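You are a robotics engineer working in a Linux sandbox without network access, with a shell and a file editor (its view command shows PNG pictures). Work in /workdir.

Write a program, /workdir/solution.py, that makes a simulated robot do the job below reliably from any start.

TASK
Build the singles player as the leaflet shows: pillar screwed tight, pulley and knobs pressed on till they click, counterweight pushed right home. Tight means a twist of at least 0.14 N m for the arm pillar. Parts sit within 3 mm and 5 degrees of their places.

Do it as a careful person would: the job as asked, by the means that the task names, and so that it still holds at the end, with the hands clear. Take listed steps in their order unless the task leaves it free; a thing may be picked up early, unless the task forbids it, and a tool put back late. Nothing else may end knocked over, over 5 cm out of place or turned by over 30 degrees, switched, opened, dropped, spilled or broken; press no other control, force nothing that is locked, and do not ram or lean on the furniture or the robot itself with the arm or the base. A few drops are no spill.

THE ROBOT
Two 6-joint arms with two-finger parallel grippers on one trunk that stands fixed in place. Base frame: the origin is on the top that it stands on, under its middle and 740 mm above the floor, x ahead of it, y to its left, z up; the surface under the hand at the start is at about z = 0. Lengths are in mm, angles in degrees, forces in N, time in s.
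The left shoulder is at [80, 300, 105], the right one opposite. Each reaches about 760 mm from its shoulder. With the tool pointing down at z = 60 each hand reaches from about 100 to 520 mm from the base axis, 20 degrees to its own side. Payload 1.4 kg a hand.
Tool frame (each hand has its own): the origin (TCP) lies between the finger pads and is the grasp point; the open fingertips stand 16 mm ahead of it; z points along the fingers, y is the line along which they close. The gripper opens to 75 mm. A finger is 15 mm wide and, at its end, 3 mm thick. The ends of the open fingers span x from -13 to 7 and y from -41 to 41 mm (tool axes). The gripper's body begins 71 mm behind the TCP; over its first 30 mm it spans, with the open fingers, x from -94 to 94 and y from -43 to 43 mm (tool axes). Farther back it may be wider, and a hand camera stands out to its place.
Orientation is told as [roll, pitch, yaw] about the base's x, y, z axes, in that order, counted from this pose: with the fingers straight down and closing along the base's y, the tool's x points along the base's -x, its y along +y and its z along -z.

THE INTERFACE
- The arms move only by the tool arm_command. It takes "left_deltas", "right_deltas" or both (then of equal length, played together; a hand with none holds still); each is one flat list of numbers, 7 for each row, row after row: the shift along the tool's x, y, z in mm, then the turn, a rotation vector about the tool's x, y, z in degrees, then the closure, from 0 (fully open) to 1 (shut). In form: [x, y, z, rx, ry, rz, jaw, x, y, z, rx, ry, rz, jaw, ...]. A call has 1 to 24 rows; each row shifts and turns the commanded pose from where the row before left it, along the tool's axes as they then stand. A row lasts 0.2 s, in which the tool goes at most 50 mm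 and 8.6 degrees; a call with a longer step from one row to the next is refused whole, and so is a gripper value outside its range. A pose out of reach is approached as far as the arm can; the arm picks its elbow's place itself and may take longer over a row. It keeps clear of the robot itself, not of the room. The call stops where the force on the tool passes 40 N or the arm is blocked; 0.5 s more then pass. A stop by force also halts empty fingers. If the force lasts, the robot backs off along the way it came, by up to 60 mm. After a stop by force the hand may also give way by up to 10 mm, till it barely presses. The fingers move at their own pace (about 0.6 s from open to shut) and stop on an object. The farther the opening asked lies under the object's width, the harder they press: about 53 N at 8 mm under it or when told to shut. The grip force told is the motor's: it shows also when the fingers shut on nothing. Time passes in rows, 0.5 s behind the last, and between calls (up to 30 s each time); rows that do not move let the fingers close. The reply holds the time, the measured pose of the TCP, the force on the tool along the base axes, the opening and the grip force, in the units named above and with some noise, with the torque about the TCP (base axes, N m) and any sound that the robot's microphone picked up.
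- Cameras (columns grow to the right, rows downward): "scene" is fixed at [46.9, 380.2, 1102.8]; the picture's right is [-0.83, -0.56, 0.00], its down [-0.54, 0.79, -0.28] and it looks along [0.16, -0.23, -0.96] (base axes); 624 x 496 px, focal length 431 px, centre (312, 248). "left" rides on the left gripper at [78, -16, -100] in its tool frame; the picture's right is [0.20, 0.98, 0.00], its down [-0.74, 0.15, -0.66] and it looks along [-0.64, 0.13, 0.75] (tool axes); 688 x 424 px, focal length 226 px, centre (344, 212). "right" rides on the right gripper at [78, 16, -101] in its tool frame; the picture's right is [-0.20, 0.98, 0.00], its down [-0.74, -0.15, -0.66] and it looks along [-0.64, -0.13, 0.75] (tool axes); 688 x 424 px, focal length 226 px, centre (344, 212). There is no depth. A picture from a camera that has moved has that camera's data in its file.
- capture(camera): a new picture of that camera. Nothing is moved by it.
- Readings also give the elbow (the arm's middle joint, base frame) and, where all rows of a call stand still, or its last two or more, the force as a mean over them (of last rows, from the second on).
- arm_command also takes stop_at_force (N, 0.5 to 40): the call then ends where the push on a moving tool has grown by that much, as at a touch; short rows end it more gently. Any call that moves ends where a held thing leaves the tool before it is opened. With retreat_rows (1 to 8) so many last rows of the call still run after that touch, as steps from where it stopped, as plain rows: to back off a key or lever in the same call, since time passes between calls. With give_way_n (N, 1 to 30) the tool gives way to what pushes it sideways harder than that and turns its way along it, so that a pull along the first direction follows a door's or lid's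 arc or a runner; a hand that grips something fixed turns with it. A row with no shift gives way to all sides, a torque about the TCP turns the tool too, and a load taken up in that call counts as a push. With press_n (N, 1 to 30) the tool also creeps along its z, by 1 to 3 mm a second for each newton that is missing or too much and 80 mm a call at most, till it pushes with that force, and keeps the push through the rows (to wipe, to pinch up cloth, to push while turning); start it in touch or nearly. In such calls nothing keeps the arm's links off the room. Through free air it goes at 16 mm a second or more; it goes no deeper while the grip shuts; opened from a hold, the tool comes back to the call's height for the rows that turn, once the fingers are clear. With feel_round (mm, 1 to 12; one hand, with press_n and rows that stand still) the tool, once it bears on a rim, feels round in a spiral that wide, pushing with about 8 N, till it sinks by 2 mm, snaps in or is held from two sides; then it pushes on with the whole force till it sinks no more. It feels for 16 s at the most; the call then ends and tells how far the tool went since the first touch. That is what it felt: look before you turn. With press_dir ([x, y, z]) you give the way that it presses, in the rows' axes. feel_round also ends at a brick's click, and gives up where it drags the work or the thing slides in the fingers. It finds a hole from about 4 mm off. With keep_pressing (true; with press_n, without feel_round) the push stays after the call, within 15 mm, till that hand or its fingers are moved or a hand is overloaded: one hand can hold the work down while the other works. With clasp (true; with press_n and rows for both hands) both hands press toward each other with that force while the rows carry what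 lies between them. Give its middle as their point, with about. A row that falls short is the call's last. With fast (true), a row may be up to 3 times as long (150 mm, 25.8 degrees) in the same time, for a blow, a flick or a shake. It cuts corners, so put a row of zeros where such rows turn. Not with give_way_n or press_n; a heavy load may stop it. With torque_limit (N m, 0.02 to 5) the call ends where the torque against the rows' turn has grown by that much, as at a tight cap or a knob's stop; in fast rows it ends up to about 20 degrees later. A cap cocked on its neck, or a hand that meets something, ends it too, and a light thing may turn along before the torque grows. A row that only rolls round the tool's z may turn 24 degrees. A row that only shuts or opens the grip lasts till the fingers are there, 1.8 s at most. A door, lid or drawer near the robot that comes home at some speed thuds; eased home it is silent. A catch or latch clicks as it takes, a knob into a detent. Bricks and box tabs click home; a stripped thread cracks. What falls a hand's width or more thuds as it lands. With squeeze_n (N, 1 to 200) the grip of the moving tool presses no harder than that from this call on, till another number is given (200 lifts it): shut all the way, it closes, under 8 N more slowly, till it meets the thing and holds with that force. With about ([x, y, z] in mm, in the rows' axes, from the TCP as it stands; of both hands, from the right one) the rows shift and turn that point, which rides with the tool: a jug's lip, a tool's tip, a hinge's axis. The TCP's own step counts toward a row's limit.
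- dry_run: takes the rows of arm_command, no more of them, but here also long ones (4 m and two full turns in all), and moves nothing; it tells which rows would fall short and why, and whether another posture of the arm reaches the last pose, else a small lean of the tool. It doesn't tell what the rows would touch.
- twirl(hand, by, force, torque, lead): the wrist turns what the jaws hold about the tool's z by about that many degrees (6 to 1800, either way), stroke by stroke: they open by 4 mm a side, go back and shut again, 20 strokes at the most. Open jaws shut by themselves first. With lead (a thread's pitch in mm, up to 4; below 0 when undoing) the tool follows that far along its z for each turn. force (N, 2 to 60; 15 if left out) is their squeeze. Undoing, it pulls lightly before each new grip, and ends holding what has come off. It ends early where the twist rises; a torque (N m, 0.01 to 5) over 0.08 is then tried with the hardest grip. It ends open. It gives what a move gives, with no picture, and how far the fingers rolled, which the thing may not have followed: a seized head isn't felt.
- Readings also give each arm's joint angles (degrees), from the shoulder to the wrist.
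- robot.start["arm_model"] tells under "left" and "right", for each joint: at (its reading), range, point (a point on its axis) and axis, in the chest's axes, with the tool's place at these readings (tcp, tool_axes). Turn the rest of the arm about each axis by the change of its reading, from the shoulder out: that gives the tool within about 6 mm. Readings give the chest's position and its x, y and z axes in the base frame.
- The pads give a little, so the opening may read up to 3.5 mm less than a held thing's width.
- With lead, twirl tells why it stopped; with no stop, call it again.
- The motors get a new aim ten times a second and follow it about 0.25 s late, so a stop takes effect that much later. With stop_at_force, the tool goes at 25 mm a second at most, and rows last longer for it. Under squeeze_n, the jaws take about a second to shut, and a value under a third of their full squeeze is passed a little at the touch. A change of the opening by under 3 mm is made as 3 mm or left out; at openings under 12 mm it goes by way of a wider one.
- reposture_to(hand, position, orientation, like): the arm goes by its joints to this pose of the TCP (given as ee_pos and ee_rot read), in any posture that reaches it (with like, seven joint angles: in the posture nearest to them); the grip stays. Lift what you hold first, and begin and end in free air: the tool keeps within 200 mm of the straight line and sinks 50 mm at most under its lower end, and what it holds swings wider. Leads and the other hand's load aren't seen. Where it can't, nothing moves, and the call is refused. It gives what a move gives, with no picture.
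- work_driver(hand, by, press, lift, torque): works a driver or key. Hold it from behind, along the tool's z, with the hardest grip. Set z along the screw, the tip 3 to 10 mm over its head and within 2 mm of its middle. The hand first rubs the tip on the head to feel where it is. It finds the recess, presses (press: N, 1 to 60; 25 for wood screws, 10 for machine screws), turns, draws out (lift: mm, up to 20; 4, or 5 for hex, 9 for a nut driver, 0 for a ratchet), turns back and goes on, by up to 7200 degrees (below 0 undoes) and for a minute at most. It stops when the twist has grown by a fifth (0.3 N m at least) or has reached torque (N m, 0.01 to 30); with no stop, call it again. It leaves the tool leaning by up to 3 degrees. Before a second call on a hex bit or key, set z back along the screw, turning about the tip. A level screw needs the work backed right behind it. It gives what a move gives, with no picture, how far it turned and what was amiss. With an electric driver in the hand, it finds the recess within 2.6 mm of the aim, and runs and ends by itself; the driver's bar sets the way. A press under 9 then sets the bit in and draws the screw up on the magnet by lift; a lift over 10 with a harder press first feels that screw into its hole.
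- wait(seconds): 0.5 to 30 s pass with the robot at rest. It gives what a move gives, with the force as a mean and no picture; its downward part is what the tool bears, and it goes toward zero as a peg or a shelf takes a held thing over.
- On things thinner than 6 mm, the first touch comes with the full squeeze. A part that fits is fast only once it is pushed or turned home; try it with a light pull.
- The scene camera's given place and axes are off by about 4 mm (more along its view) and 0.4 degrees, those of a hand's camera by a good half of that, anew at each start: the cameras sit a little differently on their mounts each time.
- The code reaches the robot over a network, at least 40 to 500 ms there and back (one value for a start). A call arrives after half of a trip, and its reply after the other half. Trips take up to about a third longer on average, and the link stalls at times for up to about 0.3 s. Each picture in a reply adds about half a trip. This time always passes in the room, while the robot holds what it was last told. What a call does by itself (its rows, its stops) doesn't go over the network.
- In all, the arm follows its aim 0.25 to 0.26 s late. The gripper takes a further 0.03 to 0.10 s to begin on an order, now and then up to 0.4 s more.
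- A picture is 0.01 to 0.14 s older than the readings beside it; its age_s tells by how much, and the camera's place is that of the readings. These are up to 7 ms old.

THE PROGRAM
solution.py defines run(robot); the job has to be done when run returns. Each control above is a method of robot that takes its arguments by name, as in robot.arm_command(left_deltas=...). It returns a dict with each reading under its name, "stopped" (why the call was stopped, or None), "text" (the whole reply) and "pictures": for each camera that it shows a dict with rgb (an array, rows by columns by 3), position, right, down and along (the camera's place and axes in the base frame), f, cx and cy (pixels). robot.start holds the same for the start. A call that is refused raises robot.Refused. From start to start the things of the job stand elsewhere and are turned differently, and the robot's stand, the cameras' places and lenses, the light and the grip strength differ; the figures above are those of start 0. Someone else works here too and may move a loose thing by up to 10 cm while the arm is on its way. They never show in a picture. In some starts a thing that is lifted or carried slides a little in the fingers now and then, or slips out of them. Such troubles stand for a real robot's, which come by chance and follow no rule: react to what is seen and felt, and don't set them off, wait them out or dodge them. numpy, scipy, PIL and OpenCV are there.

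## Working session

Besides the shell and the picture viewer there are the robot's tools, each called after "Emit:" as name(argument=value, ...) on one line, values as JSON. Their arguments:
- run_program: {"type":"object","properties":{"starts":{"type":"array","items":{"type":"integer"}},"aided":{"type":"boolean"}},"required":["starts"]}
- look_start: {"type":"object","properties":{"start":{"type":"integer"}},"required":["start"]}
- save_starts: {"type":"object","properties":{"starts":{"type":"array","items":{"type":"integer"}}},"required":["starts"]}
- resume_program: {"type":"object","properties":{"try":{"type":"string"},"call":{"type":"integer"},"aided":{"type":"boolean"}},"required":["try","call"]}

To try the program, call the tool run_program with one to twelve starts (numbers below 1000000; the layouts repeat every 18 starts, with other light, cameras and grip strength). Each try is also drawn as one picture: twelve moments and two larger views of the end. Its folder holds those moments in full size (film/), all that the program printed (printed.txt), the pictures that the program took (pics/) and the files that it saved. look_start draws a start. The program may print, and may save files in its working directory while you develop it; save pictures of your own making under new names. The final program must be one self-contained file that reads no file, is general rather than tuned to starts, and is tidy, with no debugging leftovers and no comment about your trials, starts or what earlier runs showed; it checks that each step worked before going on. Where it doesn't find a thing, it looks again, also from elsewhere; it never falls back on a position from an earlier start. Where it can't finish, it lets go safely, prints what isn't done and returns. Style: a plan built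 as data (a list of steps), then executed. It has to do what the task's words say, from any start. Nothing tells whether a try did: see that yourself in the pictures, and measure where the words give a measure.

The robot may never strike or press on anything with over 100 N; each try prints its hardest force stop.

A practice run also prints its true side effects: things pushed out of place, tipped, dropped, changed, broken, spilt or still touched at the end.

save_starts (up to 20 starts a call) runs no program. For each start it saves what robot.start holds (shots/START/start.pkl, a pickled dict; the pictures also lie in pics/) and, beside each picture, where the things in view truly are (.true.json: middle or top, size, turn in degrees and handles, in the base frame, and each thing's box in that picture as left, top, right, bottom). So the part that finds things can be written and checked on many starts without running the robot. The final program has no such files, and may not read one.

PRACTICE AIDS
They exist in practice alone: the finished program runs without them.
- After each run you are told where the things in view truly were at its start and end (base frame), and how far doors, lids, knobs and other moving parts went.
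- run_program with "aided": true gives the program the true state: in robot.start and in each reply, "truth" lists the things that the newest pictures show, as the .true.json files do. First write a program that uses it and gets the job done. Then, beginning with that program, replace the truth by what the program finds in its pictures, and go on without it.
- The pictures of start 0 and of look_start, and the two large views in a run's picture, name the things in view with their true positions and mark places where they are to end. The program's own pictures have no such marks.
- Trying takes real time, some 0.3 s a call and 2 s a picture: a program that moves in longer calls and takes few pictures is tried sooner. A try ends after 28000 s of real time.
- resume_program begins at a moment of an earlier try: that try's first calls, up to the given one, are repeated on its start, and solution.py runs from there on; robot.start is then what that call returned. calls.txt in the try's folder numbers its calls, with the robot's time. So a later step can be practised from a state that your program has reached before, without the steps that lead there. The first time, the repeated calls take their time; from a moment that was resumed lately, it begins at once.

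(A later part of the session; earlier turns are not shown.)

Emit:
run_program(starts=[111,96,102,103,92,94,100,91,105,106,107,90], aided=true)

```text
start 111: the program ran to its end; ended at 1288 s after 913 calls; force stops 0; side effects: none; picture: runs/025_start111/film.png
truly, at the start (base frame, mm): walnut plinth middle [277.0, 135.0, 51.0], turned 167.0 degrees; brass bearing middle [141.0, 356.0, 10.0], turned -169.0 degrees; platter hub middle [216.0, 367.0, 18.0], turned -124.0 degrees; idler wheel middle [220.0, -204.0, 17.0], turned 6.0 degrees; spoked platter middle [401.0, 446.0, 13.0], turned -70.0 degrees; singles adapter middle [162.0, -80.0, 15.0], turned 154.0 degrees; arm rest middle [400.0, -235.0, 32.0], turned -90.0 degrees; tone arm middle [308.0, -89.0, 19.0], turned -90.0 degrees; counterweight middle [305.0, -165.0, 23.0], turned -90.0 degrees; motor pulley middle [138.0, 464.0, 8.0], turned 88.0 degrees; arm pillar middle [447.0, -153.0, 21.0], turned 72.0 degrees; speed knob middle [424.0, -271.0, 17.0], turned -89.0 degrees; volume knob middle [286.0, -288.0, 17.0], turned 103.0 degrees; blue work mat middle [305.0, 110.0, 7.0], turned -90.0 degrees; singles player leaflet middle [582.0, 97.0, 133.0], turned -89.0 degrees
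truly, at the end (base frame, mm): walnut plinth middle [277.0, 135.0, 51.0], turned 167.0 degrees; platter hub middle [313.0, 122.0, 66.0], turned 143.0 degrees; idler wheel middle [336.0, 85.0, 55.0], turned 128.0 degrees; spoked platter middle [314.0, 122.0, 71.0], turned -103.0 degrees; singles adapter middle [313.0, 122.0, 83.0], turned -174.0 degrees; arm rest middle [188.0, 189.0, 70.0], turned -13.0 degrees; tone arm middle [175.0, 158.0, 89.0], turned 166.0 degrees; counterweight middle [160.0, 77.0, 90.0], turned 166.0 degrees; motor pulley middle [350.0, 63.0, 56.0], turned -98.0 degrees; arm pillar middle [167.0, 102.0, 75.0], turned -27.0 degrees; speed knob middle [406.0, 193.0, 56.0], turned -12.0 degrees; volume knob middle [253.0, 227.0, 56.0], turned 119.0 degrees; blue work mat middle [305.0, 110.0, 7.0], turned -90.0 degrees
T 119 bearing the fingers have come down on something
calls 913 pictures 124 wall 2378 cpu 76 sim 1287.7

start 96: the program ran to its end; ended at 1384 s after 820 calls; force stops 0; side effects: none; picture: runs/025_start96/film.png
truly, at the start (base frame, mm): walnut plinth middle [358.0, 32.0, 51.0], turned 2.0 degrees; brass bearing middle [139.0, 102.0, 5.0], turned -173.0 degrees; platter hub middle [135.0, 222.0, 10.0], turned -28.0 degrees; idler wheel middle [167.0, 30.0, 9.0], turned -127.0 degrees; spoked platter middle [387.0, 353.0, 13.0], turned 4.0 degrees; singles adapter middle [197.0, -277.0, 14.0], turned 40.0 degrees; arm rest middle [450.0, -335.0, 32.0], turned -90.0 degrees; tone arm middle [358.0, -189.0, 19.0], turned -90.0 degrees; counterweight middle [355.0, -265.0, 23.0], turned -90.0 degrees; motor pulley middle [225.0, 279.0, 16.0], turned -112.0 degrees; arm pillar middle [443.0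, -240.0, 21.0], turned 109.0 degrees; speed knob middle [331.0, -379.0, 17.0], turned -132.0 degrees; volume knob middle [315.0, -335.0, 17.0], turned -90.0 degrees; blue work mat middle [355.0, 10.0, 7.0], turned -90.0 degrees; singles player leaflet middle [629.0, -11.0, 133.0], turned -91.0 degrees
truly, at the end (base frame, mm): walnut plinth middle [358.0, 32.0, 51.0], turned 2.0 degrees; platter hub middle [320.0, 36.0, 66.0], turned 35.0 degrees; idler wheel middle [288.0, 66.0, 55.0], turned -95.0 degrees; spoked platter middle [319.0, 36.0, 71.0], turned -88.0 degrees; singles adapter middle [320.0, 36.0, 83.0], turned 13.0 degrees; arm rest middle [459.0, 4.0, 70.0], turned 1.0 degrees; tone arm middle [462.0, 37.0, 89.0], turned 1.0 degrees; counterweight middle [456.0, 119.0, 90.0], turned 1.0 degrees; arm pillar middle [456.0, 94.0, 75.0], turned 0.0 degrees; speed knob middle [249.0, -58.0, 56.0], turned -71.0 degrees; volume knob middle [406.0, -50.0, 56.0], turned -58.0 degrees
calls 820 pictures 122 wall 2718 cpu 89 sim 1383.6

start 102: the program ran to its end; ended at 1376 s after 814 calls; force stops 0; side effects: none; picture: runs/025_start102/film.png
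truly, at the start (base frame, mm): walnut plinth middle [340.0, 160.0, 51.0], turned -90.0 degrees; brass bearing middle [212.0, 358.0, 13.0], turned 37.0 degrees; platter hub middle [214.0, 434.0, 18.0], turned 106.0 degrees; idler wheel middle [136.0, -60.0, 9.0], turned 37.0 degrees; spoked platter middle [423.0, 462.0, 13.0], turned 87.0 degrees; singles adapter middle [121.0, 206.0, 7.0], turned -19.0 degrees; arm rest middle [450.0, -185.0, 32.0], turned -90.0 degrees; tone arm middle [491.0, 103.0, 19.0], turned 179.0 degrees; counterweight middle [355.0, -115.0, 23.0], turned -90.0 degrees; motor pulley middle [267.0, 529.0, 16.0], turned -126.0 degrees; arm pillar middle [429.0, -66.0, 21.0], turned -131.0 degrees; speed knob middle [392.0, -223.0, 17.0], turned 83.0 degrees; volume knob middle [329.0, -240.0, 17.0], turned 126.0 degrees; blue work mat middle [355.0, 160.0, 7.0], turned -90.0 degrees; singles player leaflet middle [636.0, 189.0, 133.0], turned -92.0 degrees
truly, at the end (base frame, mm): walnut plinth middle [341.0, 160.0, 51.0], turned -90.0 degrees; platter hub middle [345.0, 198.0, 66.0], turned 46.0 degrees; idler wheel middle [376.0, 229.0, 55.0], turned 127.0 degrees; spoked platter middle [345.0, 198.0, 71.0], turned 90.0 degrees; arm rest middle [308.0, 60.0, 70.0], turned -90.0 degrees; tone arm middle [342.0, 56.0, 89.0], turned -90.0 degrees; counterweight middle [424.0, 60.0, 90.0], turned -90.0 degrees; motor pulley middle [395.0, 247.0, 56.0], turned 175.0 degrees; arm pillar middle [398.0, 60.0, 75.0], turned -175.0 degrees; speed knob middle [255.0, 272.0, 56.0], turned 175.0 degrees; volume knob middle [257.0, 115.0, 56.0], turned 169.0 degrees; blue work mat middle [355.0, 160.0, 7.0], turned -90.0 degrees
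T 753 knob the speed knob is not in its place
calls 814 pictures 121 wall 2623 cpu 128 sim 1375.5

start 103: the program ran to its end; ended at 1133 s after 682 calls; force stops 0; side effects: none; picture: runs/025_start103/film.png
truly, at the start (base frame, mm): walnut plinth middle [357.0, 252.0, 51.0], turned -11.0 degrees; brass bearing middle [205.0, 551.0, 13.0], turned -81.0 degrees; idler wheel middle [206.0, -48.0, 17.0], turned -10.0 degrees; spoked platter middle [368.0, 565.0, 13.0], turned 89.0 degrees; singles adapter middle [152.0, 73.0, 7.0], turned -145.0 degrees; arm rest middle [451.0, -89.0, 32.0], turned -90.0 degrees; tone arm middle [359.0, 56.0, 19.0], turned -90.0 degrees; counterweight middle [356.0, -19.0, 23.0], turned -90.0 degrees; motor pulley middle [54.0, 543.0, 8.0], turned 23.0 degrees; arm pillar middle [479.0, -46.0, 21.0], turned 91.0 degrees; speed knob middle [416.0, -89.0, 17.0], turned 135.0 degrees; volume knob middle [316.0, -89.0, 17.0], turned -90.0 degrees; blue work mat middle [355.0, 256.0, 7.0], turned -90.0 degrees; singles player leaflet middle [636.0, 270.0, 133.0], turned -88.0 degrees
truly, at the end (base frame, mm): walnut plinth middle [358.0, 252.0, 51.0], turned -11.0 degrees; brass bearing middle [321.0, 264.0, 51.0], turned 176.0 degrees; platter hub middle [321.0, 264.0, 66.0], turned -48.0 degrees; idler wheel middle [296.0, 300.0, 55.0], turned 23.0 degrees; spoked platter middle [320.0, 263.0, 71.0], turned 80.0 degrees; singles adapter middle [322.0, 264.0, 83.0], turned -81.0 degrees; arm rest middle [450.0, 202.0, 70.0], turned 169.0 degrees; tone arm middle [460.0, 233.0, 89.0], turned -11.0 degrees; counterweight middle [471.0, 315.0, 90.0], turned -11.0 degrees; arm pillar middle [467.0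, 290.0, 75.0], turned 36.0 degrees; speed knob middle [232.0, 188.0, 56.0], turned 168.0 degrees; volume knob middle [386.0, 161.0, 56.0], turned -57.0 degrees; blue work mat middle [356.0, 256.0, 7.0], turned -90.0 degrees
T 125 bearing the left arm was stopped on its way
calls 682 pictures 115 wall 2094 cpu 80 sim 1132.8

start 92: the program ran to its end; ended at 1099 s after 773 calls; force stops 0; side effects: none; picture: runs/025_start92/film.png
truly, at the start (base frame, mm): walnut plinth middle [290.0, -190.0, 51.0], turned -90.0 degrees; brass bearing middle [64.0, 72.0, 5.0], turned -5.0 degrees; platter hub middle [40.0, -159.0, 10.0], turned 174.0 degrees; idler wheel middle [182.0, -450.0, 17.0], turned -2.0 degrees; spoked platter middle [340.0, 103.0, 13.0], turned -54.0 degrees; arm rest middle [400.0, -535.0, 32.0], turned -90.0 degrees; tone arm middle [308.0, -389.0, 19.0], turned -90.0 degrees; counterweight middle [305.0, -465.0, 23.0], turned -90.0 degrees; motor pulley middle [157.0, 124.0, 16.0], turned -91.0 degrees; arm pillar middle [451.0, -459.0, 21.0], turned -139.0 degrees; speed knob middle [359.0, -527.0, 17.0], turned -34.0 degrees; volume knob middle [269.0, -518.0, 17.0], turned 19.0 degrees
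truly, at the end (base frame, mm): walnut plinth middle [290.0, -190.0, 51.0], turned -90.0 degrees; brass bearing middle [295.0, -151.0, 51.0], turned -48.0 degrees; platter hub middle [296.0, -151.0, 66.0], turned 52.0 degrees; idler wheel middle [326.0, -121.0, 55.0], turned 71.0 degrees; spoked platter middle [295.0, -152.0, 71.0], turned -92.0 degrees; singles adapter middle [295.0, -152.0, 83.0], turned 139.0 degrees; arm rest middle [258.0, -290.0, 70.0], turned -90.0 degrees; tone arm middle [291.0, -294.0, 89.0], turned -90.0 degrees; counterweight middle [374.0, -289.0, 90.0], turned -90.0 degrees; arm pillar middle [348.0, -290.0, 75.0], turned -124.0 degrees; speed knob middle [204.0, -78.0, 56.0], turned 54.0 degrees; volume knob middle [206.0, -235.0, 56.0], turned 64.0 degrees; blue work mat middle [305.0, -190.0, 7.0], turned -90.0 degrees
T 618 counterweight the counterweight is not where it was
calls 773 pictures 119 wall 2158 cpu 93 sim 1098.5

start 94: the program ran to its end; ended at 1298 s after 889 calls; force stops 0; side effects: none; picture: runs/025_start94/film.png
truly, at the start (base frame, mm): walnut plinth middle [369.0, 141.0, 51.0], turned -84.0 degrees; brass bearing middle [99.0, 168.0, 5.0], turned 172.0 degrees; platter hub middle [148.0, 386.0, 10.0], turned 161.0 degrees; spoked platter middle [439.0, 520.0, 13.0], turned 73.0 degrees; singles adapter middle [125.0, 28.0, 7.0], turned 151.0 degrees; arm rest middle [450.0, -185.0, 32.0], turned -90.0 degrees; tone arm middle [358.0, -39.0, 19.0], turned -90.0 degrees; counterweight middle [355.0, -115.0, 23.0], turned -90.0 degrees; motor pulley middle [271.0, 532.0, 16.0], turned -161.0 degrees; arm pillar middle [489.0, -135.0, 21.0], turned 57.0 degrees; speed knob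 middle [373.0, -235.0, 17.0], turned 126.0 degrees; volume knob middle [323.0, -162.0, 17.0], turned -177.0 degrees; blue work mat middle [355.0, 160.0, 7.0], turned -90.0 degrees; singles player leaflet middle [637.0, 169.0, 133.0], turned -91.0 degrees
truly, at the end (base frame, mm): walnut plinth middle [370.0, 142.0, 51.0], turned -84.0 degrees; platter hub middle [370.0, 180.0, 66.0], turned -105.0 degrees; idler wheel middle [398.0, 214.0, 55.0], turned -142.0 degrees; spoked platter middle [370.0, 180.0, 71.0], turned 6.0 degrees; arm rest middle [349.0, 38.0, 70.0], turned -84.0 degrees; tone arm middle [382.0, 38.0, 89.0], turned -83.0 degrees; counterweight middle [463.0, 52.0, 90.0], turned -83.0 degrees; motor pulley middle [414.0, 234.0, 56.0], turned 146.0 degrees; arm pillar middle [438.0, 48.0, 75.0], turned -80.0 degrees; speed knob middle [272.0, 244.0, 56.0], turned -159.0 degrees; volume knob middle [291.0, 88.0, 56.0], turned -156.0 degrees; blue work mat middle [355.0, 160.0, 7.0], turned -90.0 degrees
T 177 hub the left arm was stopped
T 814 knob the right arm cannot reach there
calls 889 pictures 124 wall 2641 cpu 78 sim 1298.0

start 100: the program ran to its end; ended at 1327 s after 746 calls; force stops 0; side effects: none; picture: runs/025_start100/film.png
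truly, at the start (base frame, mm): walnut plinth middle [306.0, 195.0, 51.0], turned -164.0 degrees; brass bearing middle [217.0, 371.0, 13.0], turned 16.0 degrees; platter hub middle [92.0, 477.0, 10.0], turned -178.0 degrees; idler wheel middle [185.0, -129.0, 13.0], turned -118.0 degrees; spoked platter middle [467.0, 504.0, 13.0], turned -105.0 degrees; singles adapter middle [245.0, -43.0, 15.0], turned 63.0 degrees; arm rest middle [450.0, -185.0, 32.0], turned -90.0 degrees; tone arm middle [418.0, -30.0, 19.0], turned -91.0 degrees; counterweight middle [355.0, -115.0, 23.0], turned -90.0 degrees; arm pillar middle [426.0, -127.0, 21.0], turned 60.0 degrees; speed knob middle [331.0, -230.0, 17.0], turned 41.0 degrees; volume knob middle [315.0, -185.0, 17.0], turned -90.0 degrees; blue work mat middle [355.0, 160.0, 7.0], turned -90.0 degrees; singles player leaflet middle [644.0, 153.0, 133.0], turned -90.0 degrees
truly, at the end (base frame, mm): walnut plinth middle [306.0, 195.0, 51.0], turned -164.0 degrees; platter hub middle [344.0, 201.0, 66.0], turned 77.0 degrees; idler wheel middle [382.0, 180.0, 55.0], turned -131.0 degrees; spoked platter middle [344.0, 200.0, 71.0], turned -74.0 degrees; singles adapter middle [344.0, 201.0, 83.0], turned 109.0 degrees; arm rest middle [202.0, 198.0, 70.0], turned 16.0 degrees; tone arm middle [206.0, 165.0, 89.0], turned -164.0 degrees; counterweight middle [233.0, 88.0, 90.0], turned -164.0 degrees; motor pulley middle [405.0, 167.0, 56.0], turned 89.0 degrees; arm pillar middle [226.0, 112.0, 75.0], turned -49.0 degrees; speed knob middle [390.0, 309.0, 56.0], turned 58.0 degrees; volume knob middle [240.0, 264.0, 56.0], turned 16.0 degrees; blue work mat middle [355.0, 160.0, 7.0], turned -90.0 degrees
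T 285 platter the left arm was stopped on its way
calls 746 pictures 115 wall 2375 cpu 82 sim 1326.3

start 91: the program ran to its end; ended at 1165 s after 675 calls; force stops 0; side effects: none; picture: runs/025_start91/film.png
truly, at the start (base frame, mm): walnut plinth middle [360.0, 252.0, 51.0], turned 10.0 degrees; brass bearing middle [112.0, 415.0, 5.0], turned -161.0 degrees; platter hub middle [148.0, 536.0, 10.0], turned 19.0 degrees; idler wheel middle [146.0, -56.0, 9.0], turned -134.0 degrees; spoked platter middle [393.0, 615.0, 13.0], turned 178.0 degrees; singles adapter middle [236.0, -54.0, 15.0], turned 39.0 degrees; arm rest middle [450.0, -85.0, 32.0], turned -90.0 degrees; tone arm middle [358.0, 61.0, 19.0], turned -90.0 degrees; counterweight middle [355.0, -15.0, 23.0], turned -90.0 degrees; motor pulley middle [269.0, 595.0, 16.0], turned -109.0 degrees; arm pillar middle [491.0, 22.0, 21.0], turned 170.0 degrees; speed knob middle [387.0, -129.0, 17.0], turned -100.0 degrees; volume knob middle [338.0, -107.0, 17.0], turned 48.0 degrees; blue work mat middle [355.0, 260.0, 7.0], turned -90.0 degrees; singles player leaflet middle [639.0, 277.0, 133.0], turned -90.0 degrees
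truly, at the end (base frame, mm): walnut plinth middle [361.0, 252.0, 51.0], turned 10.0 degrees; spoked platter middle [323.0, 251.0, 71.0], turned 100.0 degrees; arm rest middle [465.0, 237.0, 70.0], turned -170.0 degrees; tone arm middle [464.0, 270.0, 89.0], turned 10.0 degrees; counterweight middle [446.0, 351.0, 90.0], turned 10.0 degrees; arm pillar middle [450.0, 326.0, 75.0], turned 113.0 degrees; speed knob middle [265.0, 148.0, 56.0], turned -60.0 degrees; volume knob middle [419.0, 177.0, 56.0], turned 87.0 degrees; blue work mat middle [356.0, 260.0, 7.0], turned -90.0 degrees
calls 675 pictures 104 wall 2384 cpu 71 sim 1164.4

start 105: the program ran to its end; ended at 944 s after 677 calls; force stops 0; side effects: none; picture: runs/025_start105/film.png
truly, at the start (base frame, mm): walnut plinth middle [370.0, 135.0, 51.0], turned 0.0 degrees; brass bearing middle [207.0, 278.0, 13.0], turned -3.0 degrees; platter hub middle [251.0, 387.0, 18.0], turned -176.0 degrees; idler wheel middle [228.0, -154.0, 17.0], turned 100.0 degrees; spoked platter middle [468.0, 530.0, 13.0], turned 149.0 degrees; singles adapter middle [111.0, 138.0, 7.0], turned -62.0 degrees; arm rest middle [455.0, -163.0, 32.0], turned -90.0 degrees; tone arm middle [313.0, -20.0, 19.0], turned -96.0 degrees; counterweight middle [360.0, -93.0, 23.0], turned -90.0 degrees; motor pulley middle [104.0, 459.0, 8.0], turned -18.0 degrees; arm pillar middle [469.0, -120.0, 21.0], turned 120.0 degrees; speed knob middle [386.0, -134.0, 17.0], turned -135.0 degrees; volume knob middle [340.0, -217.0, 17.0], turned 124.0 degrees; blue work mat middle [361.0, 182.0, 7.0], turned -90.0 degrees; singles player leaflet middle [643.0, 50.0, 133.0], turned -91.0 degrees
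truly, at the end (base frame, mm): walnut plinth middle [370.0, 135.0, 51.0], turned 0.0 degrees; platter hub middle [332.0, 139.0, 66.0], turned 124.0 degrees; idler wheel middle [300.0, 170.0, 55.0], turned 147.0 degrees; spoked platter middle [331.0, 139.0, 71.0], turned 91.0 degrees; singles adapter middle [332.0, 140.0, 83.0], turned -31.0 degrees; arm rest middle [470.0, 104.0, 70.0], turned -1.0 degrees; tone arm middle [474.0, 136.0, 89.0], turned 0.0 degrees; counterweight middle [469.0, 218.0, 90.0], turned 0.0 degrees; arm pillar middle [469.0, 194.0, 75.0], turned 103.0 degrees; speed knob middle [259.0, 48.0, 56.0], turned -105.0 degrees; volume knob middle [415.0, 51.0, 56.0], turned 109.0 degrees; blue work mat middle [361.0, 182.0, 7.0], turned -90.0 degrees
calls 677 pictures 107 wall 1804 cpu 66 sim 944.4

start 106: the program ran to its end; ended at 1170 s after 686 calls; force stops 0; side effects: none; picture: runs/025_start106/film.png
truly, at the start (base frame, mm): walnut plinth middle [340.0, 260.0, 51.0], turned -90.0 degrees; platter hub middle [181.0, 326.0, 15.0], turned 108.0 degrees; idler wheel middle [121.0, 108.0, 9.0], turned 153.0 degrees; spoked platter middle [415.0, 609.0, 13.0], turned 52.0 degrees; singles adapter middle [208.0, 30.0, 15.0], turned -113.0 degrees; arm rest middle [450.0, -85.0, 32.0], turned -90.0 degrees; tone arm middle [358.0, 61.0, 19.0], turned -90.0 degrees; counterweight middle [355.0, -15.0, 23.0], turned -90.0 degrees; motor pulley middle [76.0, 494.0, 8.0], turned -102.0 degrees; arm pillar middle [482.0, -6.0, 21.0], turned -19.0 degrees; speed knob middle [400.0, -126.0, 17.0], turned -78.0 degrees; volume knob middle [337.0, -115.0, 17.0], turned -59.0 degrees; blue work mat middle [355.0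, 260.0, 7.0], turned -90.0 degrees; singles player leaflet middle [632.0, 252.0, 133.0], turned -92.0 degrees
truly, at the end (base frame, mm): walnut plinth middle [341.0, 260.0, 51.0], turned -90.0 degrees; platter hub middle [346.0, 298.0, 66.0], turned 155.0 degrees; idler wheel middle [377.0, 329.0, 55.0], turned -117.0 degrees; spoked platter middle [346.0, 298.0, 71.0], turned 0.0 degrees; singles adapter middle [346.0, 298.0, 83.0], turned -56.0 degrees; arm rest middle [309.0, 160.0, 70.0], turned -89.0 degrees; tone arm middle [341.0, 155.0, 89.0], turned -89.0 degrees; counterweight middle [423.0, 161.0, 90.0], turned -89.0 degrees; motor pulley middle [395.0, 347.0, 56.0], turned -177.0 degrees; arm pillar middle [399.0, 160.0, 75.0], turned -16.0 degrees; speed knob middle [255.0, 372.0, 56.0], turned 29.0 degrees; volume knob middle [257.0, 215.0, 56.0], turned 1.0 degrees; blue work mat middle [355.0, 260.0, 7.0], turned -90.0 degrees
calls 686 pictures 109 wall 2388 cpu 75 sim 1170.0

start 107: the program ran to its end; ended at 1069 s after 658 calls; force stops 0; side effects: none; picture: runs/025_start107/film.png
truly, at the start (base frame, mm): walnut plinth middle [290.0, 110.0, 51.0], turned -90.0 degrees; brass bearing middle [88.0, 48.0, 5.0], turned 43.0 degrees; platter hub middle [169.0, 387.0, 18.0], turned -38.0 degrees; idler wheel middle [59.0, -99.0, 9.0], turned 146.0 degrees; spoked platter middle [337.0, 413.0, 13.0], turned 159.0 degrees; singles adapter middle [102.0, -25.0, 7.0], turned 95.0 degrees; arm rest middle [400.0, -235.0, 32.0], turned -90.0 degrees; tone arm middle [308.0, -89.0, 19.0], turned -90.0 degrees; arm pillar middle [407.0, -144.0, 21.0], turned 63.0 degrees; speed knob middle [351.0, -210.0, 17.0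], turned -90.0 degrees; volume knob middle [283.0, -270.0, 17.0], turned -136.0 degrees; blue work mat middle [305.0, 110.0, 7.0], turned -90.0 degrees; singles player leaflet middle [583.0, 135.0, 133.0], turned -92.0 degrees
truly, at the end (base frame, mm): walnut plinth middle [290.0, 110.0, 51.0], turned -90.0 degrees; platter hub middle [295.0, 148.0, 66.0], turned -129.0 degrees; idler wheel middle [326.0, 179.0, 55.0], turned -64.0 degrees; spoked platter middle [295.0, 149.0, 71.0], turned 180.0 degrees; singles adapter middle [295.0, 148.0, 83.0], turned 141.0 degrees; arm rest middle [258.0, 10.0, 70.0], turned -90.0 degrees; tone arm middle [291.0, 6.0, 89.0], turned -90.0 degrees; motor pulley middle [344.0, 197.0, 56.0], turned -105.0 degrees; arm pillar middle [348.0, 10.0, 75.0], turned -58.0 degrees; speed knob middle [204.0, 222.0, 56.0], turned 0.0 degrees; blue work mat middle [305.0, 110.0, 7.0], turned -90.0 degrees
T 195 pulley the motor pulley is not where it was
calls 658 pictures 105 wall 2014 cpu 68 sim 1068.9

start 90: the program ran to its end; ended at 1225 s after 721 calls; force stops 0; side effects: none; picture: runs/025_start90/film.png
truly, at the start (base frame, mm): walnut plinth middle [340.0, 160.0, 51.0], turned -90.0 degrees; brass bearing middle [196.0, 175.0, 11.0], turned 63.0 degrees; idler wheel middle [207.0, -134.0, 17.0], turned 159.0 degrees; spoked platter middle [418.0, 526.0, 13.0], turned 24.0 degrees; singles adapter middle [146.0, 47.0, 7.0], turned -59.0 degrees; arm rest middle [450.0, -185.0, 32.0], turned -90.0 degrees; tone arm middle [358.0, -39.0, 19.0], turned -90.0 degrees; counterweight middle [355.0, -115.0, 23.0], turned -90.0 degrees; motor pulley middle [190.0, 457.0, 8.0], turned -87.0 degrees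; arm pillar middle [492.0, -108.0, 21.0], turned 32.0 degrees; speed knob middle [337.0, -229.0, 17.0], turned -25.0 degrees; blue work mat middle [355.0, 160.0, 7.0], turned -90.0 degrees; singles player leaflet middle [644.0, 170.0, 133.0], turned -90.0 degrees
truly, at the end (base frame, mm): walnut plinth middle [341.0, 161.0, 51.0], turned -90.0 degrees; platter hub middle [346.0, 199.0, 66.0], turned -117.0 degrees; idler wheel middle [376.0, 229.0, 55.0], turned -97.0 degrees; spoked platter middle [345.0, 198.0, 71.0], turned 0.0 degrees; singles adapter middle [346.0, 198.0, 83.0], turned -12.0 degrees; arm rest middle [308.0, 60.0, 71.0], turned -90.0 degrees; tone arm middle [342.0, 55.0, 89.0], turned -88.0 degrees; counterweight middle [424.0, 61.0, 90.0], turned -88.0 degrees; arm pillar middle [398.0, 61.0, 75.0], turned -44.0 degrees; speed knob middle [255.0, 273.0, 56.0], turned -41.0 degrees; volume knob middle [257.0, 116.0, 56.0], turned 107.0 degrees; blue work mat middle [355.0, 160.0, 7.0], turned -90.0 degrees
calls 721 pictures 111 wall 2585 cpu 78 sim 1224.5
```

```bash
cd /workdir; rm -rf dev/src_025; cp -r src dev/src_025; for s in 111 102 103 92 94 100 107; do echo "=== $s"; grep -n -B7 -A6 "TROUBLE" runs/025_start$s/log.txt | cut -c1-230 | head -40; done
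```

```text
=== 111
10-[106 t227] find arm rest 30 0.87 [ 400. -236.   28.] 0  TRUE [400.0, -235.0, 32.0] yaw -90.0 tilt 0
11-[106 t227] find counterweight 30 0.78 [ 306. -165.   23.] 90  TRUE [305.0, -165.0, 23.0] yaw -90.0 tilt 90
12-[106 t227] find arm pillar 30 0.84 [ 459. -156.   21.] 90  TRUE [447.0, -153.0, 21.0] yaw 72.0 tilt 90
13-gauge [ 0.01 -0.53  0.    0.    0.   -0.05] [-0.5  0.3 -0.1  0.9 -1.4  2.9  0.4  0.1  0.7  4.2  4.  -1.   0.1 -0.7] [-0.2  0.3 -0.5 -1.   0.2 -2.1  0.4  0.1  0.6 -4.4  1.4 -0.8 -0.1 -0.7]
14-== checkpoint 106: built 0
15-[109 t227] plan brass bearing left to [220. 570.   4.] cost [1.7 3.1] q [-35.  14. 131.  70.  88. -16.] [-33.  21. 119.  48. 127. -78.]
16-[117 t251] study bearing merit [0.91 0.86] change [-0.1  0.6 -0.4  0.7  2.1  0. ] at [141. 357.   9.] 19  TRUE [141.0, 356.0, 10.0] yaw -169.0 tilt 22
17:[119 t256] TROUBLE brass bearing the fingers have come down on something
18-[124 t259] plan brass bearing left to [220. 570.   4.] cost [4.5 3.1] q [-25.  13. 132.  69.  93. -14.] [-33.  21. 119.  48. 127. -78.]
19-[130 t267] study bearing merit [0.91 0.86] change [-0.3  0.9  0.1 -0.3 -0.1  0. ] at [140. 358.   9.] 19  TRUE [141.0, 356.0, 10.0] yaw -169.0 tilt 22
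20-[138 t276] grasp left lean 34 width -2.4 miss [ 2.3 -2.7 -0.4  1.   0.1  0.2]
21-[140 t278]   held sup 0.87 200 slid [0.1 0.1 0.6 0.  0.  0. ] 
22-[143 t283]   held sup 0.81 201 slid [-0.4  0.1  0.7  0.   0.   0. ] 
23-    [148] push 3 short 0.9 miss [-0.4  0.3 -1.4 -0.3  0.3 -0.1] f [-0.6, -0.8, 4.4]
=== 102
243-    [729] push 4 short 1.7 miss [ 0.2  1.5 -1.9 -0.2 -0.1  0. ] f [1.4, 6.0, 3.5]
244-[729 t1250] enter 1.7 of 9
245-    [738] push 30 short -13.8 miss [20.6  6.7  5.2 -0.3  0.8 -0.2] f [-0.8, -0.6, 24.0]
246-[742 t1267]   seat sup [0.77] [ 0.6  0.6  1.6 -0.2 -0.1  0.2]
247-[742 t1267] check knob merit [0.57 0.47] [  0.8   1.  -10.6   0.7  -0.7   0. ] fast False  TRUE rel[ 20.2 -12.7  -1. ] yaw 176.0 tilt 0 plinth [341.0, 160.0] -90.0
248-[753 t1283]   seat sup [0.71] [-0.4 -0.8 -0.2  0.   0.2  0.4]
249-[753 t1283] check knob merit [0.05 0.17] GONE fast False  TRUE rel[ 20.2 -12.7  -1. ] yaw 176.0 tilt 0 plinth [341.0, 160.0] -90.0
250:[753 t1283] TROUBLE speed knob the speed knob is not in its place
251-[771 t1318] find speed knob 4 0.78 [242. 251.  55.] 0  TRUE rel[ 20.2 -12.7  -1. ] yaw 176.0 tilt 0
252-[773 t1318] plan speed knob left final cost [0.1 0. ] q [ 16. -14. 130.  58.  91.   1.] [  9. -12. 128.  58.  90.  -6.]
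253-[782 t1337] study knob merit [0.84 0.76] change [0.4 1.8 0.  0.  0.  0. ] at [242. 253.  55.] 0  TRUE rel[ 20.2 -12.7  -1. ] yaw 176.0 tilt 0
254-[785 t1342] grasp left lean 7 width -1.8 miss [ 1.1 -0.8  1.7 -0.1  0.4  0.1]
255-[787 t1343]   held sup 0.79 111 slid [-0.7  0.5 -0.5  0.   0.   0. ] 
256-[790 t1346]   held sup 0.77 111 slid [-0.5  0.5 -0.9  0.   0.   0. ]  TRUE rel[ 2.2  1.3 22. ] yaw 176.0 tilt 0
=== 103
13-gauge [1.03 1.38 0.   0.   0.   0.23] [ 0.6  0.   0.1  1.9  2.4 -4.9  0.5  0.2  0.7  8.8 -5.9 -2.3 -0.1 -0.7] [ 0.3  0.4 -0.1  0.3  2.3 -1.8  0.5  0.1  0.7  2.8  4.5 -0.6  0.  -1. ]
14-== checkpoint 109: built 0
15-[109 t234] plan brass bearing left final cost [0. 0.] q [-62.  11. 114.  45.  88.   3.] [  6.   1. 117.  53.  87.   1.]
16-[118 t268] study bearing merit [0.88 0.83] change [0.4 0.9 0.  0.  0.  0. ] at [205. 554.  13.] 0  TRUE [205.0, 551.0, 13.0] yaw -81.0 tilt 0
17-[121 t273] grasp left lean 8 width -1.9 miss [ 0.4 -2.3  0.2  0.4  0.3 -0.1]
18-[123 t274]   held sup 0.8 209 slid [ 0.1  0.4 -0.2  0.   0.   0. ] 
19-   [125] arm_command : stopped in row 6 (left hand): the held thing left the tool; the commanded pose is now the measured one | STOPPED stopped in row 6 (left hand): the held thing left the tool; the commanded pose is now the 
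20:[125 t277] TROUBLE brass bearing the left arm was stopped on its way
21-[139 t298] find brass bearing 4 0.9 [209. 549.  13.] 0  TRUE [208.0, 546.0, 13.0] yaw -81.0 tilt 0
22-[139 t298] plan brass bearing left final cost [0. 0.] q [-63.  10. 115.  46.  92.  32.] [  6.   1. 117.  53.  87.   1.]
23-[145 t305] study bearing merit [0.87 0.81] change [-1.2 -0.1  0.   0.   0.   0. ] at [208. 549.  13.] 0  TRUE [208.0, 546.0, 13.0] yaw -81.0 tilt 0
24-[148 t310] grasp left lean 8 width -1.5 miss [-0.3  0.4  0.1 -0.1 -0.1 -0.3]
25-[150 t312]   held sup 0.78 217 slid [-0.3  0.4 -0.6  0.   0.   0. ] 
26-[153 t318]   held sup 0.76 215 slid [-0.2  0.2 -0.8  0.   0.   0. ]  TRUE rel[ 1.5  0.  60. ] yaw 177.0 tilt 1
=== 92
192-[609 t889]   seat sup [0.73] [ 0.5  0.2 -0.3  0.  -0.2 -0.3]
193-[609 t889] check arm merit [0.79 0.78] [ 0.2 -0.1  0.2 -0.6 -0.3  0.2] fast False  TRUE rel[-0.9  0.3  0. ] yaw -90.0 tilt 0 plinth [290.0, -190.0] -90.0
194-== checkpoint 609: built 9
195-[609 t889] plan counterweight right final cost [0. 0.] q [-34.   5. 120.  43.  82. -33.] [  2.   5. 104.  56.  90.   1.]
196-[612 t893] study counterweight merit [0.52 0.8 ] change [  1.8   1.5  -9.5  -0.2 -32.1   0. ] at [ 294. -463.   26.] 58  TRUE [386.0, -461.0, 20.0] yaw -82.0 tilt 90
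197-[612 t893] plan counterweight right final cost [0.7 0. ] q [-50. -16. 148.  14.  56. -40.] [  2.   5. 104.  56.  90.   1.]
198-[618 t901] study counterweight merit [0.31 0.48] change [0. 0. 0. 0. 0. 0.] at [ 294. -463.   26.] 58  TRUE [397.0, -461.0, 20.0] yaw -81.0 tilt 90
199:[618 t901] TROUBLE counterweight the counterweight is not where it was
200-[633 t926] find counterweight 4 0.66 [ 399. -461.   20.] 90  TRUE [397.0, -461.0, 20.0] yaw -81.0 tilt 90
201-[633 t926] plan counterweight right final cost [0. 0.] q [-26.  22.  98.  50.  78. -49.] [  2.   5. 104.  56.  90.   1.]
202-[636 t931] study counterweight merit [0.78 0.76] change [ 0.   2.1  0.3 13.7  0.   0. ] at [ 399. -461.   20.] 90  TRUE [397.0, -461.0, 20.0] yaw -81.0 tilt 90
203-[636 t931] plan counterweight right final cost [0. 0.] q [-26.  22.  99.  47.  81. -35.] [  2.   5. 104.  56.  90.   1.]
204-[639 t933] study counterweight merit [0.79 0.76] change [ 0.   0.   0.3 -0.1  0.   0. ] at [ 399. -461.   20.] 90  TRUE [397.0, -461.0, 20.0] yaw -81.0 tilt 90
205-[643 t938] grasp right lean 15 width -0.8 miss [ 0.4  0.6  0.9  0.  -0.1 -0.1]
=== 94
28-    [152] push 30 short -2.9 miss [ 3.6 -0.8  7.8  0.1 -0.2 -0.1] f [-0.5, -0.5, 31.6]
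29-[156 t292]   seat sup [0.8] [0.5 0.4 0.3 0.  0.  0.1]
30-[156 t292] check bearing merit [0.77 0.75] [-0.2  0.   1.   0.6  0.1  0. ] fast False  TRUE rel[ 0.4 -0.1  0. ] yaw -167.0 tilt 0 plinth [369.0, 141.0] -84.0
31-== checkpoint 156: built 1
32-[172 t292] plan platter hub left final cost [0.2 0.1] q [-36. -34. 151.  60.  84. -83.] [22. 15. 98. 58. 90. -4.]
33-[175 t302] study hub merit [0.82 0.75] change [ 1.8 -0.2  0.   0.   0.   0. ] at [150. 387.   5.] 0  TRUE [148.0, 386.0, 10.0] yaw 161.0 tilt 0
34-   [176] arm_command : left hand out of reach, approached as far as the arm can: row 1 (row 1: the arm would meet the robot's body; short by 9.0 mm and 0.0 degrees)
35:[177 t304] TROUBLE platter hub the left arm was stopped
36-[215 t307] plan platter hub left final cost [0.3 0.3] q [-24. -17. 146.  56.  96. -41.] [ 10.  12. 105.  62.  83.  90.]
37-[218 t316] study hub merit [0.82 0.75] change [-0.5  0.6  0.   0.   0.   0. ] at [149. 388.   5.] 0  TRUE [148.0, 386.0, 10.0] yaw 161.0 tilt 0
38-[221 t321] grasp left lean 8 width -1.2 miss [-0.8  1.6 -0.2 -0.3  0.1 -0.2]
39-[223 t323]   held sup 0.74 457 slid [ 0.6  0.3 -0.1  0.   0.   0. ] 
40-[227 t330]   held sup 0.74 457 slid [ 0.7  0.2 -0.3  0.   0.   0. ]  TRUE rel[-1.8 -1.9 47. ] yaw -103.0 tilt 1
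41-[227 t330]   seat sup [0.82] [ 1.8  0.  -0.6 -0.2 -0.1 -0.2]
--
267-== checkpoint 802: built 11
268-[802 t1154] plan speed knob right final cost [0.4 0.6] q [  0.   4. 126.  32.  58. -54.] [68. 48. 54. 43. 90.  1.]
269-[805 t1161] study knob merit [0.88 0.82] change [1.2 1.  0.  0.  0.  0. ] at [ 375. -235.   17.] 0  TRUE [373.0, -235.0, 17.0] yaw 126.0 tilt 0
270-[808 t1166] grasp right lean 37 width -1.8 miss [ 1.1  0.8  0.7 -0.3  0.1  0.2]
271-[810 t1168]   held sup 0.82 102 slid [-0.9 -0.5 -0.8  0.   0.   0. ] 
272-[814 t1175]   held sup 0.78 100 slid [ 0.6 -0.4 -1.7 -0.1 -4.8  0.2]  TRUE rel[-0.7 -2.4 23. ] yaw 131.0 tilt 4
273-[814 t1175]   seat sup [0.81] [-0.8  0.2  0.5  0.   0.  -0.1]
274:[814 t1175] TROUBLE speed knob the right arm cannot reach there
275-[818 t1183]   held sup 0.79 101 slid [ 0.4 -0.5 -1.2 -0.1 -4.8  0.2] 
276-    [824] push 3 short 0.5 miss [ 0.  -0.5  0.1 -0.1  0.1  0. ] f [-1.7, -0.3, 7.7]
277-[828 t1195] study knob merit [0.89 0.83] change [ 1.  -1.1  0.   0.   0.   0. ] at [ 376. -235.   17.] 0  TRUE [374.0, -236.0, 17.0] yaw 124.0 tilt 0
278-[828 t1195] plan speed knob right final cost [0.6 0.7] q [ 27.   7. 126.  34. 131.  65.] [ 73.  46.  60.  38. 114.  28.]
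279-[832 t1202] study knob merit [0.89 0.83] change [-1.5 -1.6  0.   0.   0.   0. ] at [ 375. -237.   17.] 0  TRUE [374.0, -236.0, 17.0] yaw 124.0 tilt 0
280-[835 t1207] grasp right lean 45 width -1.9 miss [-0.5  0.1  0.2  0.1 -0.1  0.2]
=== 100
78-[270 t501] check wheel merit [0.91 0.88] [ 0.1  0.4  0.1 -0.1 -0.8  0. ] fast False  TRUE rel[0.2 0.3 0.4] yaw -131.0 tilt 0 plinth [306.0, 195.0] -164.0
79-== checkpoint 270: built 4
80-[270 t501] plan spoked platter left final cost [0.1 0. ] q [-27.  41.  70.  58.  78. -42.] [ 19.   4. 109.  56.  97.  34.]
81-[276 t511] study platter merit [0.83 0.79] change [ 0.7  0.2  0.1 -0.2 -0.1  0.3] at [467. 504.  13.] 0  TRUE [467.0, 504.0, 13.0] yaw -105.0 tilt 0
82-[281 t520] grasp left lean 15 width -0.3 miss [-0.1 -0.3  0.3 -0.2  0.4  0. ]
83-[283 t522]   held sup 0.69 887 slid [-1.2  0.1 -0.5  0.1 -0.2  0. ] 
84-   [285] arm_command : stopped in row 13 (left hand): the held thing left the tool; the commanded pose is now the measured one | STOPPED stopped in row 13 (left hand): the held thing left the tool; the commanded pose is now the
85:[285 t528] TROUBLE spoked platter the left arm was stopped on its way
86-[301 t565] find spoked platter 4 0.84 [427. 310.  45.] 22  TRUE [427.0, 312.0, 46.0] yaw -105.0 tilt 23
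87-[301 t565] plan spoked platter left final cost [0.5 0.2] q [ -7.  26.  87.  62.  73. -21.] [ 25.  -7. 122.  43. 107.  37.]
88-[308 t580] study platter merit [0.84 0.79] change [2.  0.1 0.7 0.  0.3 0.3] at [428. 312.  46.] 23  TRUE [427.0, 312.0, 46.0] yaw -105.0 tilt 23
89-[311 t586] grasp left lean 16 width -0.3 miss [ 0.   0.2 -0.2  0.1  0.1 -0.1]
90-[313 t588]   held sup 0.76 905 slid [-0.3  0.1 -0.2 -0.2 -0.1  0.2] 
91-[316 t594]   held sup 0.76 876 slid [-0.3  0.1 -0.1 -0.2 -0.2  0.3]  TRUE rel[ 9.5 -3.1 12. ] yaw -75.0 tilt 3
=== 107
41-    [187] push 4 short 0.7 miss [ 0.  -0.8  0.  -0.1 -0.1  0.1] f [1.7, 0.9, 11.3]
42-[187 t348] enter 0.7 of 36.5
43-[191 t352]   seat sup [0.75] [ 0.   0.5 -0.2 -0.1 -0.2 -0.1]
44-[191 t352] check hub merit [0.65 0.57] [-0.1 -0.1  0.3  0.4 -0.3  0. ] fast False  TRUE rel[ 0.1 -0.1  0. ] yaw -128.0 tilt 1 plinth [290.0, 110.0] -90.0
45-== checkpoint 191: built 2
46-[192 t352] plan motor pulley left final cost [0. 0.] q [-45.  -7. 134.  50.  92.   0.] [ 19.  14. 102.  61.  92.   5.]
47-[195 t359] study pulley merit [0.01 0.01] change [0. 0. 0. 0. 0. 0.] at [192. 452.  16.] 0  TRUE [211.0, 385.0, 16.0] yaw -46.0 tilt 0
48:[195 t359] TROUBLE motor pulley the motor pulley is not where it was
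49-[211 t392] find motor pulley 4 0.77 [213. 385.  16.] 0  TRUE [211.0, 385.0, 16.0] yaw -46.0 tilt 0
50-[214 t392] plan motor pulley left final cost [0. 0.] q [-28. -12. 138.  51.  94.  18.] [ 19.  14. 102.  61.  92.   5.]
51-[217 t397] study pulley merit [0.82 0.81] change [-0.8  1.7  0.   0.   0.   0. ] at [212. 387.  16.] 0  TRUE [211.0, 385.0, 16.0] yaw -46.0 tilt 0
52-[220 t402] grasp left lean 7 width -1.3 miss [ 0.1  0.1  0.7 -0.3  0.2 -0.1]
53-[222 t404]   held sup 0.85 73 slid [-1.1  0.4  0.2  0.   0.   0. ] 
54-[225 t408]   held sup 0.75 74 slid [-1.   0.5  0.2  0.   0.   0. ]  TRUE rel[-1.8 -1.4 23. ] yaw -105.0 tilt 0
```

```bash
cd /workdir; for s in 111 96 102 103 92 94 100 91 105 106 107 90; do echo "=== $s"; grep -h "STOPPED\|thud\|slip\|slid\b.*fingers\|heard" runs/025_start$s/log.txt | grep -v "held sup" | sed 's/^ *\[[0-9]*\] //' | cut -c1-150 | sort | uniq -c | sort -rn | head -12; done
```

```text
=== 111
      2 arm_command : heard: snap
      1 arm_command torque_limit=0.3 : stopped in row 14 (left hand): the torque grew by the amount asked; the commanded pose is now the measured one | STOPPE
      1 arm_command torque_limit=0.17 : stopped in row 3 (left hand): the torque grew by the amount asked; the commanded pose is now the measured one | STOPPE
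      1 arm_command torque_limit=0.1 : stopped in row 11 (left hand): the torque grew by the amount asked; the commanded pose is now the measured one | STOPPE
      1 arm_command press_n=8 feel_round=9 : the left tool went since the first touch: [0.3, 0.2, -1.1] | heard: snap | stopped in row 3 (left hand): it sank 
=== 96
      3 arm_command : heard: snap
      1 arm_command torque_limit=0.17 : stopped in row 6 (left hand): the torque grew by the amount asked; the commanded pose is now the measured one | STOPPE
      1 arm_command torque_limit=0.1 : stopped in row 14 (left hand): the torque grew by the amount asked; the commanded pose is now the measured one | STOPPE
=== 102
      3 arm_command : heard: snap
      1 arm_command torque_limit=0.17 : stopped in row 3 (left hand): the torque grew by the amount asked; the commanded pose is now the measured one | STOPPE
      1 arm_command torque_limit=0.1 : stopped in row 13 (left hand): the torque grew by the amount asked; the commanded pose is now the measured one | STOPPE
      1 arm_command press_n=8 feel_round=9 : the right tool went since the first touch: [3.5, 5.4, -4.7] | stopped in row 3 (right hand): it sank and bears ag
      1 arm_command press_n=8 feel_round=9 : the right tool went since the first touch: [0.1, -0.8, -7.5] | stopped in row 3 (right hand): it sank and bears a
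=== 103
      3 arm_command : heard: snap
      1 arm_command torque_limit=0.3 : stopped in row 12 (left hand): the torque grew by the amount asked; the commanded pose is now the measured one | STOPPE
      1 arm_command torque_limit=0.17 : stopped in row 3 (left hand): the torque grew by the amount asked; the commanded pose is now the measured one | STOPPE
      1 arm_command torque_limit=0.1 : stopped in row 12 (left hand): the torque grew by the amount asked; the commanded pose is now the measured one | STOPPE
      1 arm_command : stopped in row 6 (left hand): the held thing left the tool; the commanded pose is now the measured one | STOPPED stopped in row 6 (left 
=== 92
      3 arm_command : heard: snap
      1 arm_command torque_limit=0.3 : stopped in row 9 (right hand): the torque grew by the amount asked; the commanded pose is now the measured one | STOPPE
      1 arm_command torque_limit=0.17 : stopped in row 3 (right hand): the torque grew by the amount asked; the commanded pose is now the measured one | STOPP
      1 arm_command torque_limit=0.1 : stopped in row 12 (right hand): the torque grew by the amount asked; the commanded pose is now the measured one | STOPP
=== 94
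      3 arm_command : heard: snap
      1 arm_command torque_limit=0.3 : stopped in row 11 (left hand): the torque grew by the amount asked; the commanded pose is now the measured one | STOPPE
      1 arm_command torque_limit=0.17 : stopped in row 3 (left hand): the torque grew by the amount asked; the commanded pose is now the measured one | STOPPE
      1 arm_command torque_limit=0.1 : stopped in row 11 (left hand): the torque grew by the amount asked; the commanded pose is now the measured one | STOPPE
      1 arm_command press_n=8 feel_round=9 : the right tool went since the first touch: [-0.5, -0.2, -9.3] | stopped in row 3 (right hand): it sank and bears 
      1 arm_command press_n=8 feel_round=9 : the left tool went since the first touch: [-0.3, 0.5, -16.8] | stopped in row 3 (left hand): it sank and bears ag
=== 100
      3 arm_command : heard: snap
      1 arm_command torque_limit=0.3 : stopped in row 6 (left hand): the torque grew by the amount asked; the commanded pose is now the measured one | STOPPED
      1 arm_command torque_limit=0.17 : stopped in row 3 (left hand): the torque grew by the amount asked; the commanded pose is now the measured one | STOPPE
      1 arm_command torque_limit=0.1 : stopped in row 12 (left hand): the torque grew by the amount asked; the commanded pose is now the measured one | STOPPE
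      1 arm_command : stopped in row 13 (left hand): the held thing left the tool; the commanded pose is now the measured one | STOPPED stopped in row 13 (lef
=== 91
      3 arm_command : heard: snap
      1 arm_command torque_limit=0.3 : stopped in row 7 (left hand): the torque grew by the amount asked; the commanded pose is now the measured one | STOPPED
      1 arm_command torque_limit=0.17 : stopped in row 3 (left hand): the torque grew by the amount asked; the commanded pose is now the measured one | STOPPE
      1 arm_command torque_limit=0.1 : stopped in row 14 (left hand): the torque grew by the amount asked; the commanded pose is now the measured one | STOPPE
=== 105
      2 arm_command : heard: snap
      1 arm_command torque_limit=0.3 : stopped in row 7 (left hand): the torque grew by the amount asked; the commanded pose is now the measured one | STOPPED
      1 arm_command torque_limit=0.17 : stopped in row 3 (left hand): the torque grew by the amount asked; the commanded pose is now the measured one | STOPPE
      1 arm_command torque_limit=0.1 : stopped in row 13 (left hand): the torque grew by the amount asked; the commanded pose is now the measured one | STOPPE
      1 arm_command press_n=8 feel_round=9 : the right tool went since the first touch: [0.2, 0.6, -1.1] | heard: snap | stopped in row 3 (right hand): it san
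=== 106
      2 arm_command : heard: snap
      1 arm_command torque_limit=0.3 : stopped in row 10 (left hand): the torque grew by the amount asked; the commanded pose is now the measured one | STOPPE
      1 arm_command torque_limit=0.17 : stopped in row 3 (left hand): the torque grew by the amount asked; the commanded pose is now the measured one | STOPPE
      1 arm_command torque_limit=0.1 : stopped in row 13 (left hand): the torque grew by the amount asked; the commanded pose is now the measured one | STOPPE
      1 arm_command press_n=8 feel_round=9 : the right tool went since the first touch: [1.1, -1.0, -10.3] | stopped in row 3 (right hand): it sank and bears 
      1 arm_command press_n=8 feel_round=9 : the left tool went since the first touch: [0.0, 0.5, -1.1] | heard: snap | stopped in row 3 (left hand): it sank 
=== 107
      3 arm_command : heard: snap
      1 arm_command torque_limit=0.3 : stopped in row 12 (left hand): the torque grew by the amount asked; the commanded pose is now the measured one | STOPPE
      1 arm_command torque_limit=0.17 : stopped in row 3 (left hand): the torque grew by the amount asked; the commanded pose is now the measured one | STOPPE
      1 arm_command torque_limit=0.1 : stopped in row 10 (left hand): the torque grew by the amount asked; the commanded pose is now the measured one | STOPPE
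      1 arm_command press_n=8 feel_round=9 : the right tool went since the first touch: [0.6, -0.8, -8.3] | stopped in row 3 (right hand): it sank and bears a
      1 arm_command press_n=8 feel_round=9 : the right tool went since the first touch: [-0.9, -1.3, -8.1] | stopped in row 3 (right hand): it sank and bears 
=== 90
      2 arm_command : heard: snap
      1 arm_command torque_limit=0.3 : stopped in row 3 (left hand): the torque grew by the amount asked; the commanded pose is now the measured one | STOPPED
      1 arm_command torque_limit=0.17 : stopped in row 4 (left hand): the torque grew by the amount asked; the commanded pose is now the measured one | STOPPE
      1 arm_command torque_limit=0.1 : stopped in row 11 (left hand): the torque grew by the amount asked; the commanded pose is now the measured one | STOPPE
      1 arm_command press_n=8 feel_round=9 : the right tool went since the first touch: [0.3, 1.4, -8.8] | stopped in row 3 (right hand): it sank and bears ag
      1 arm_command press_n=8 feel_round=9 : the left tool went since the first touch: [-0.5, 0.5, -1.2] | heard: snap | stopped in row 3 (left hand): it sank
```

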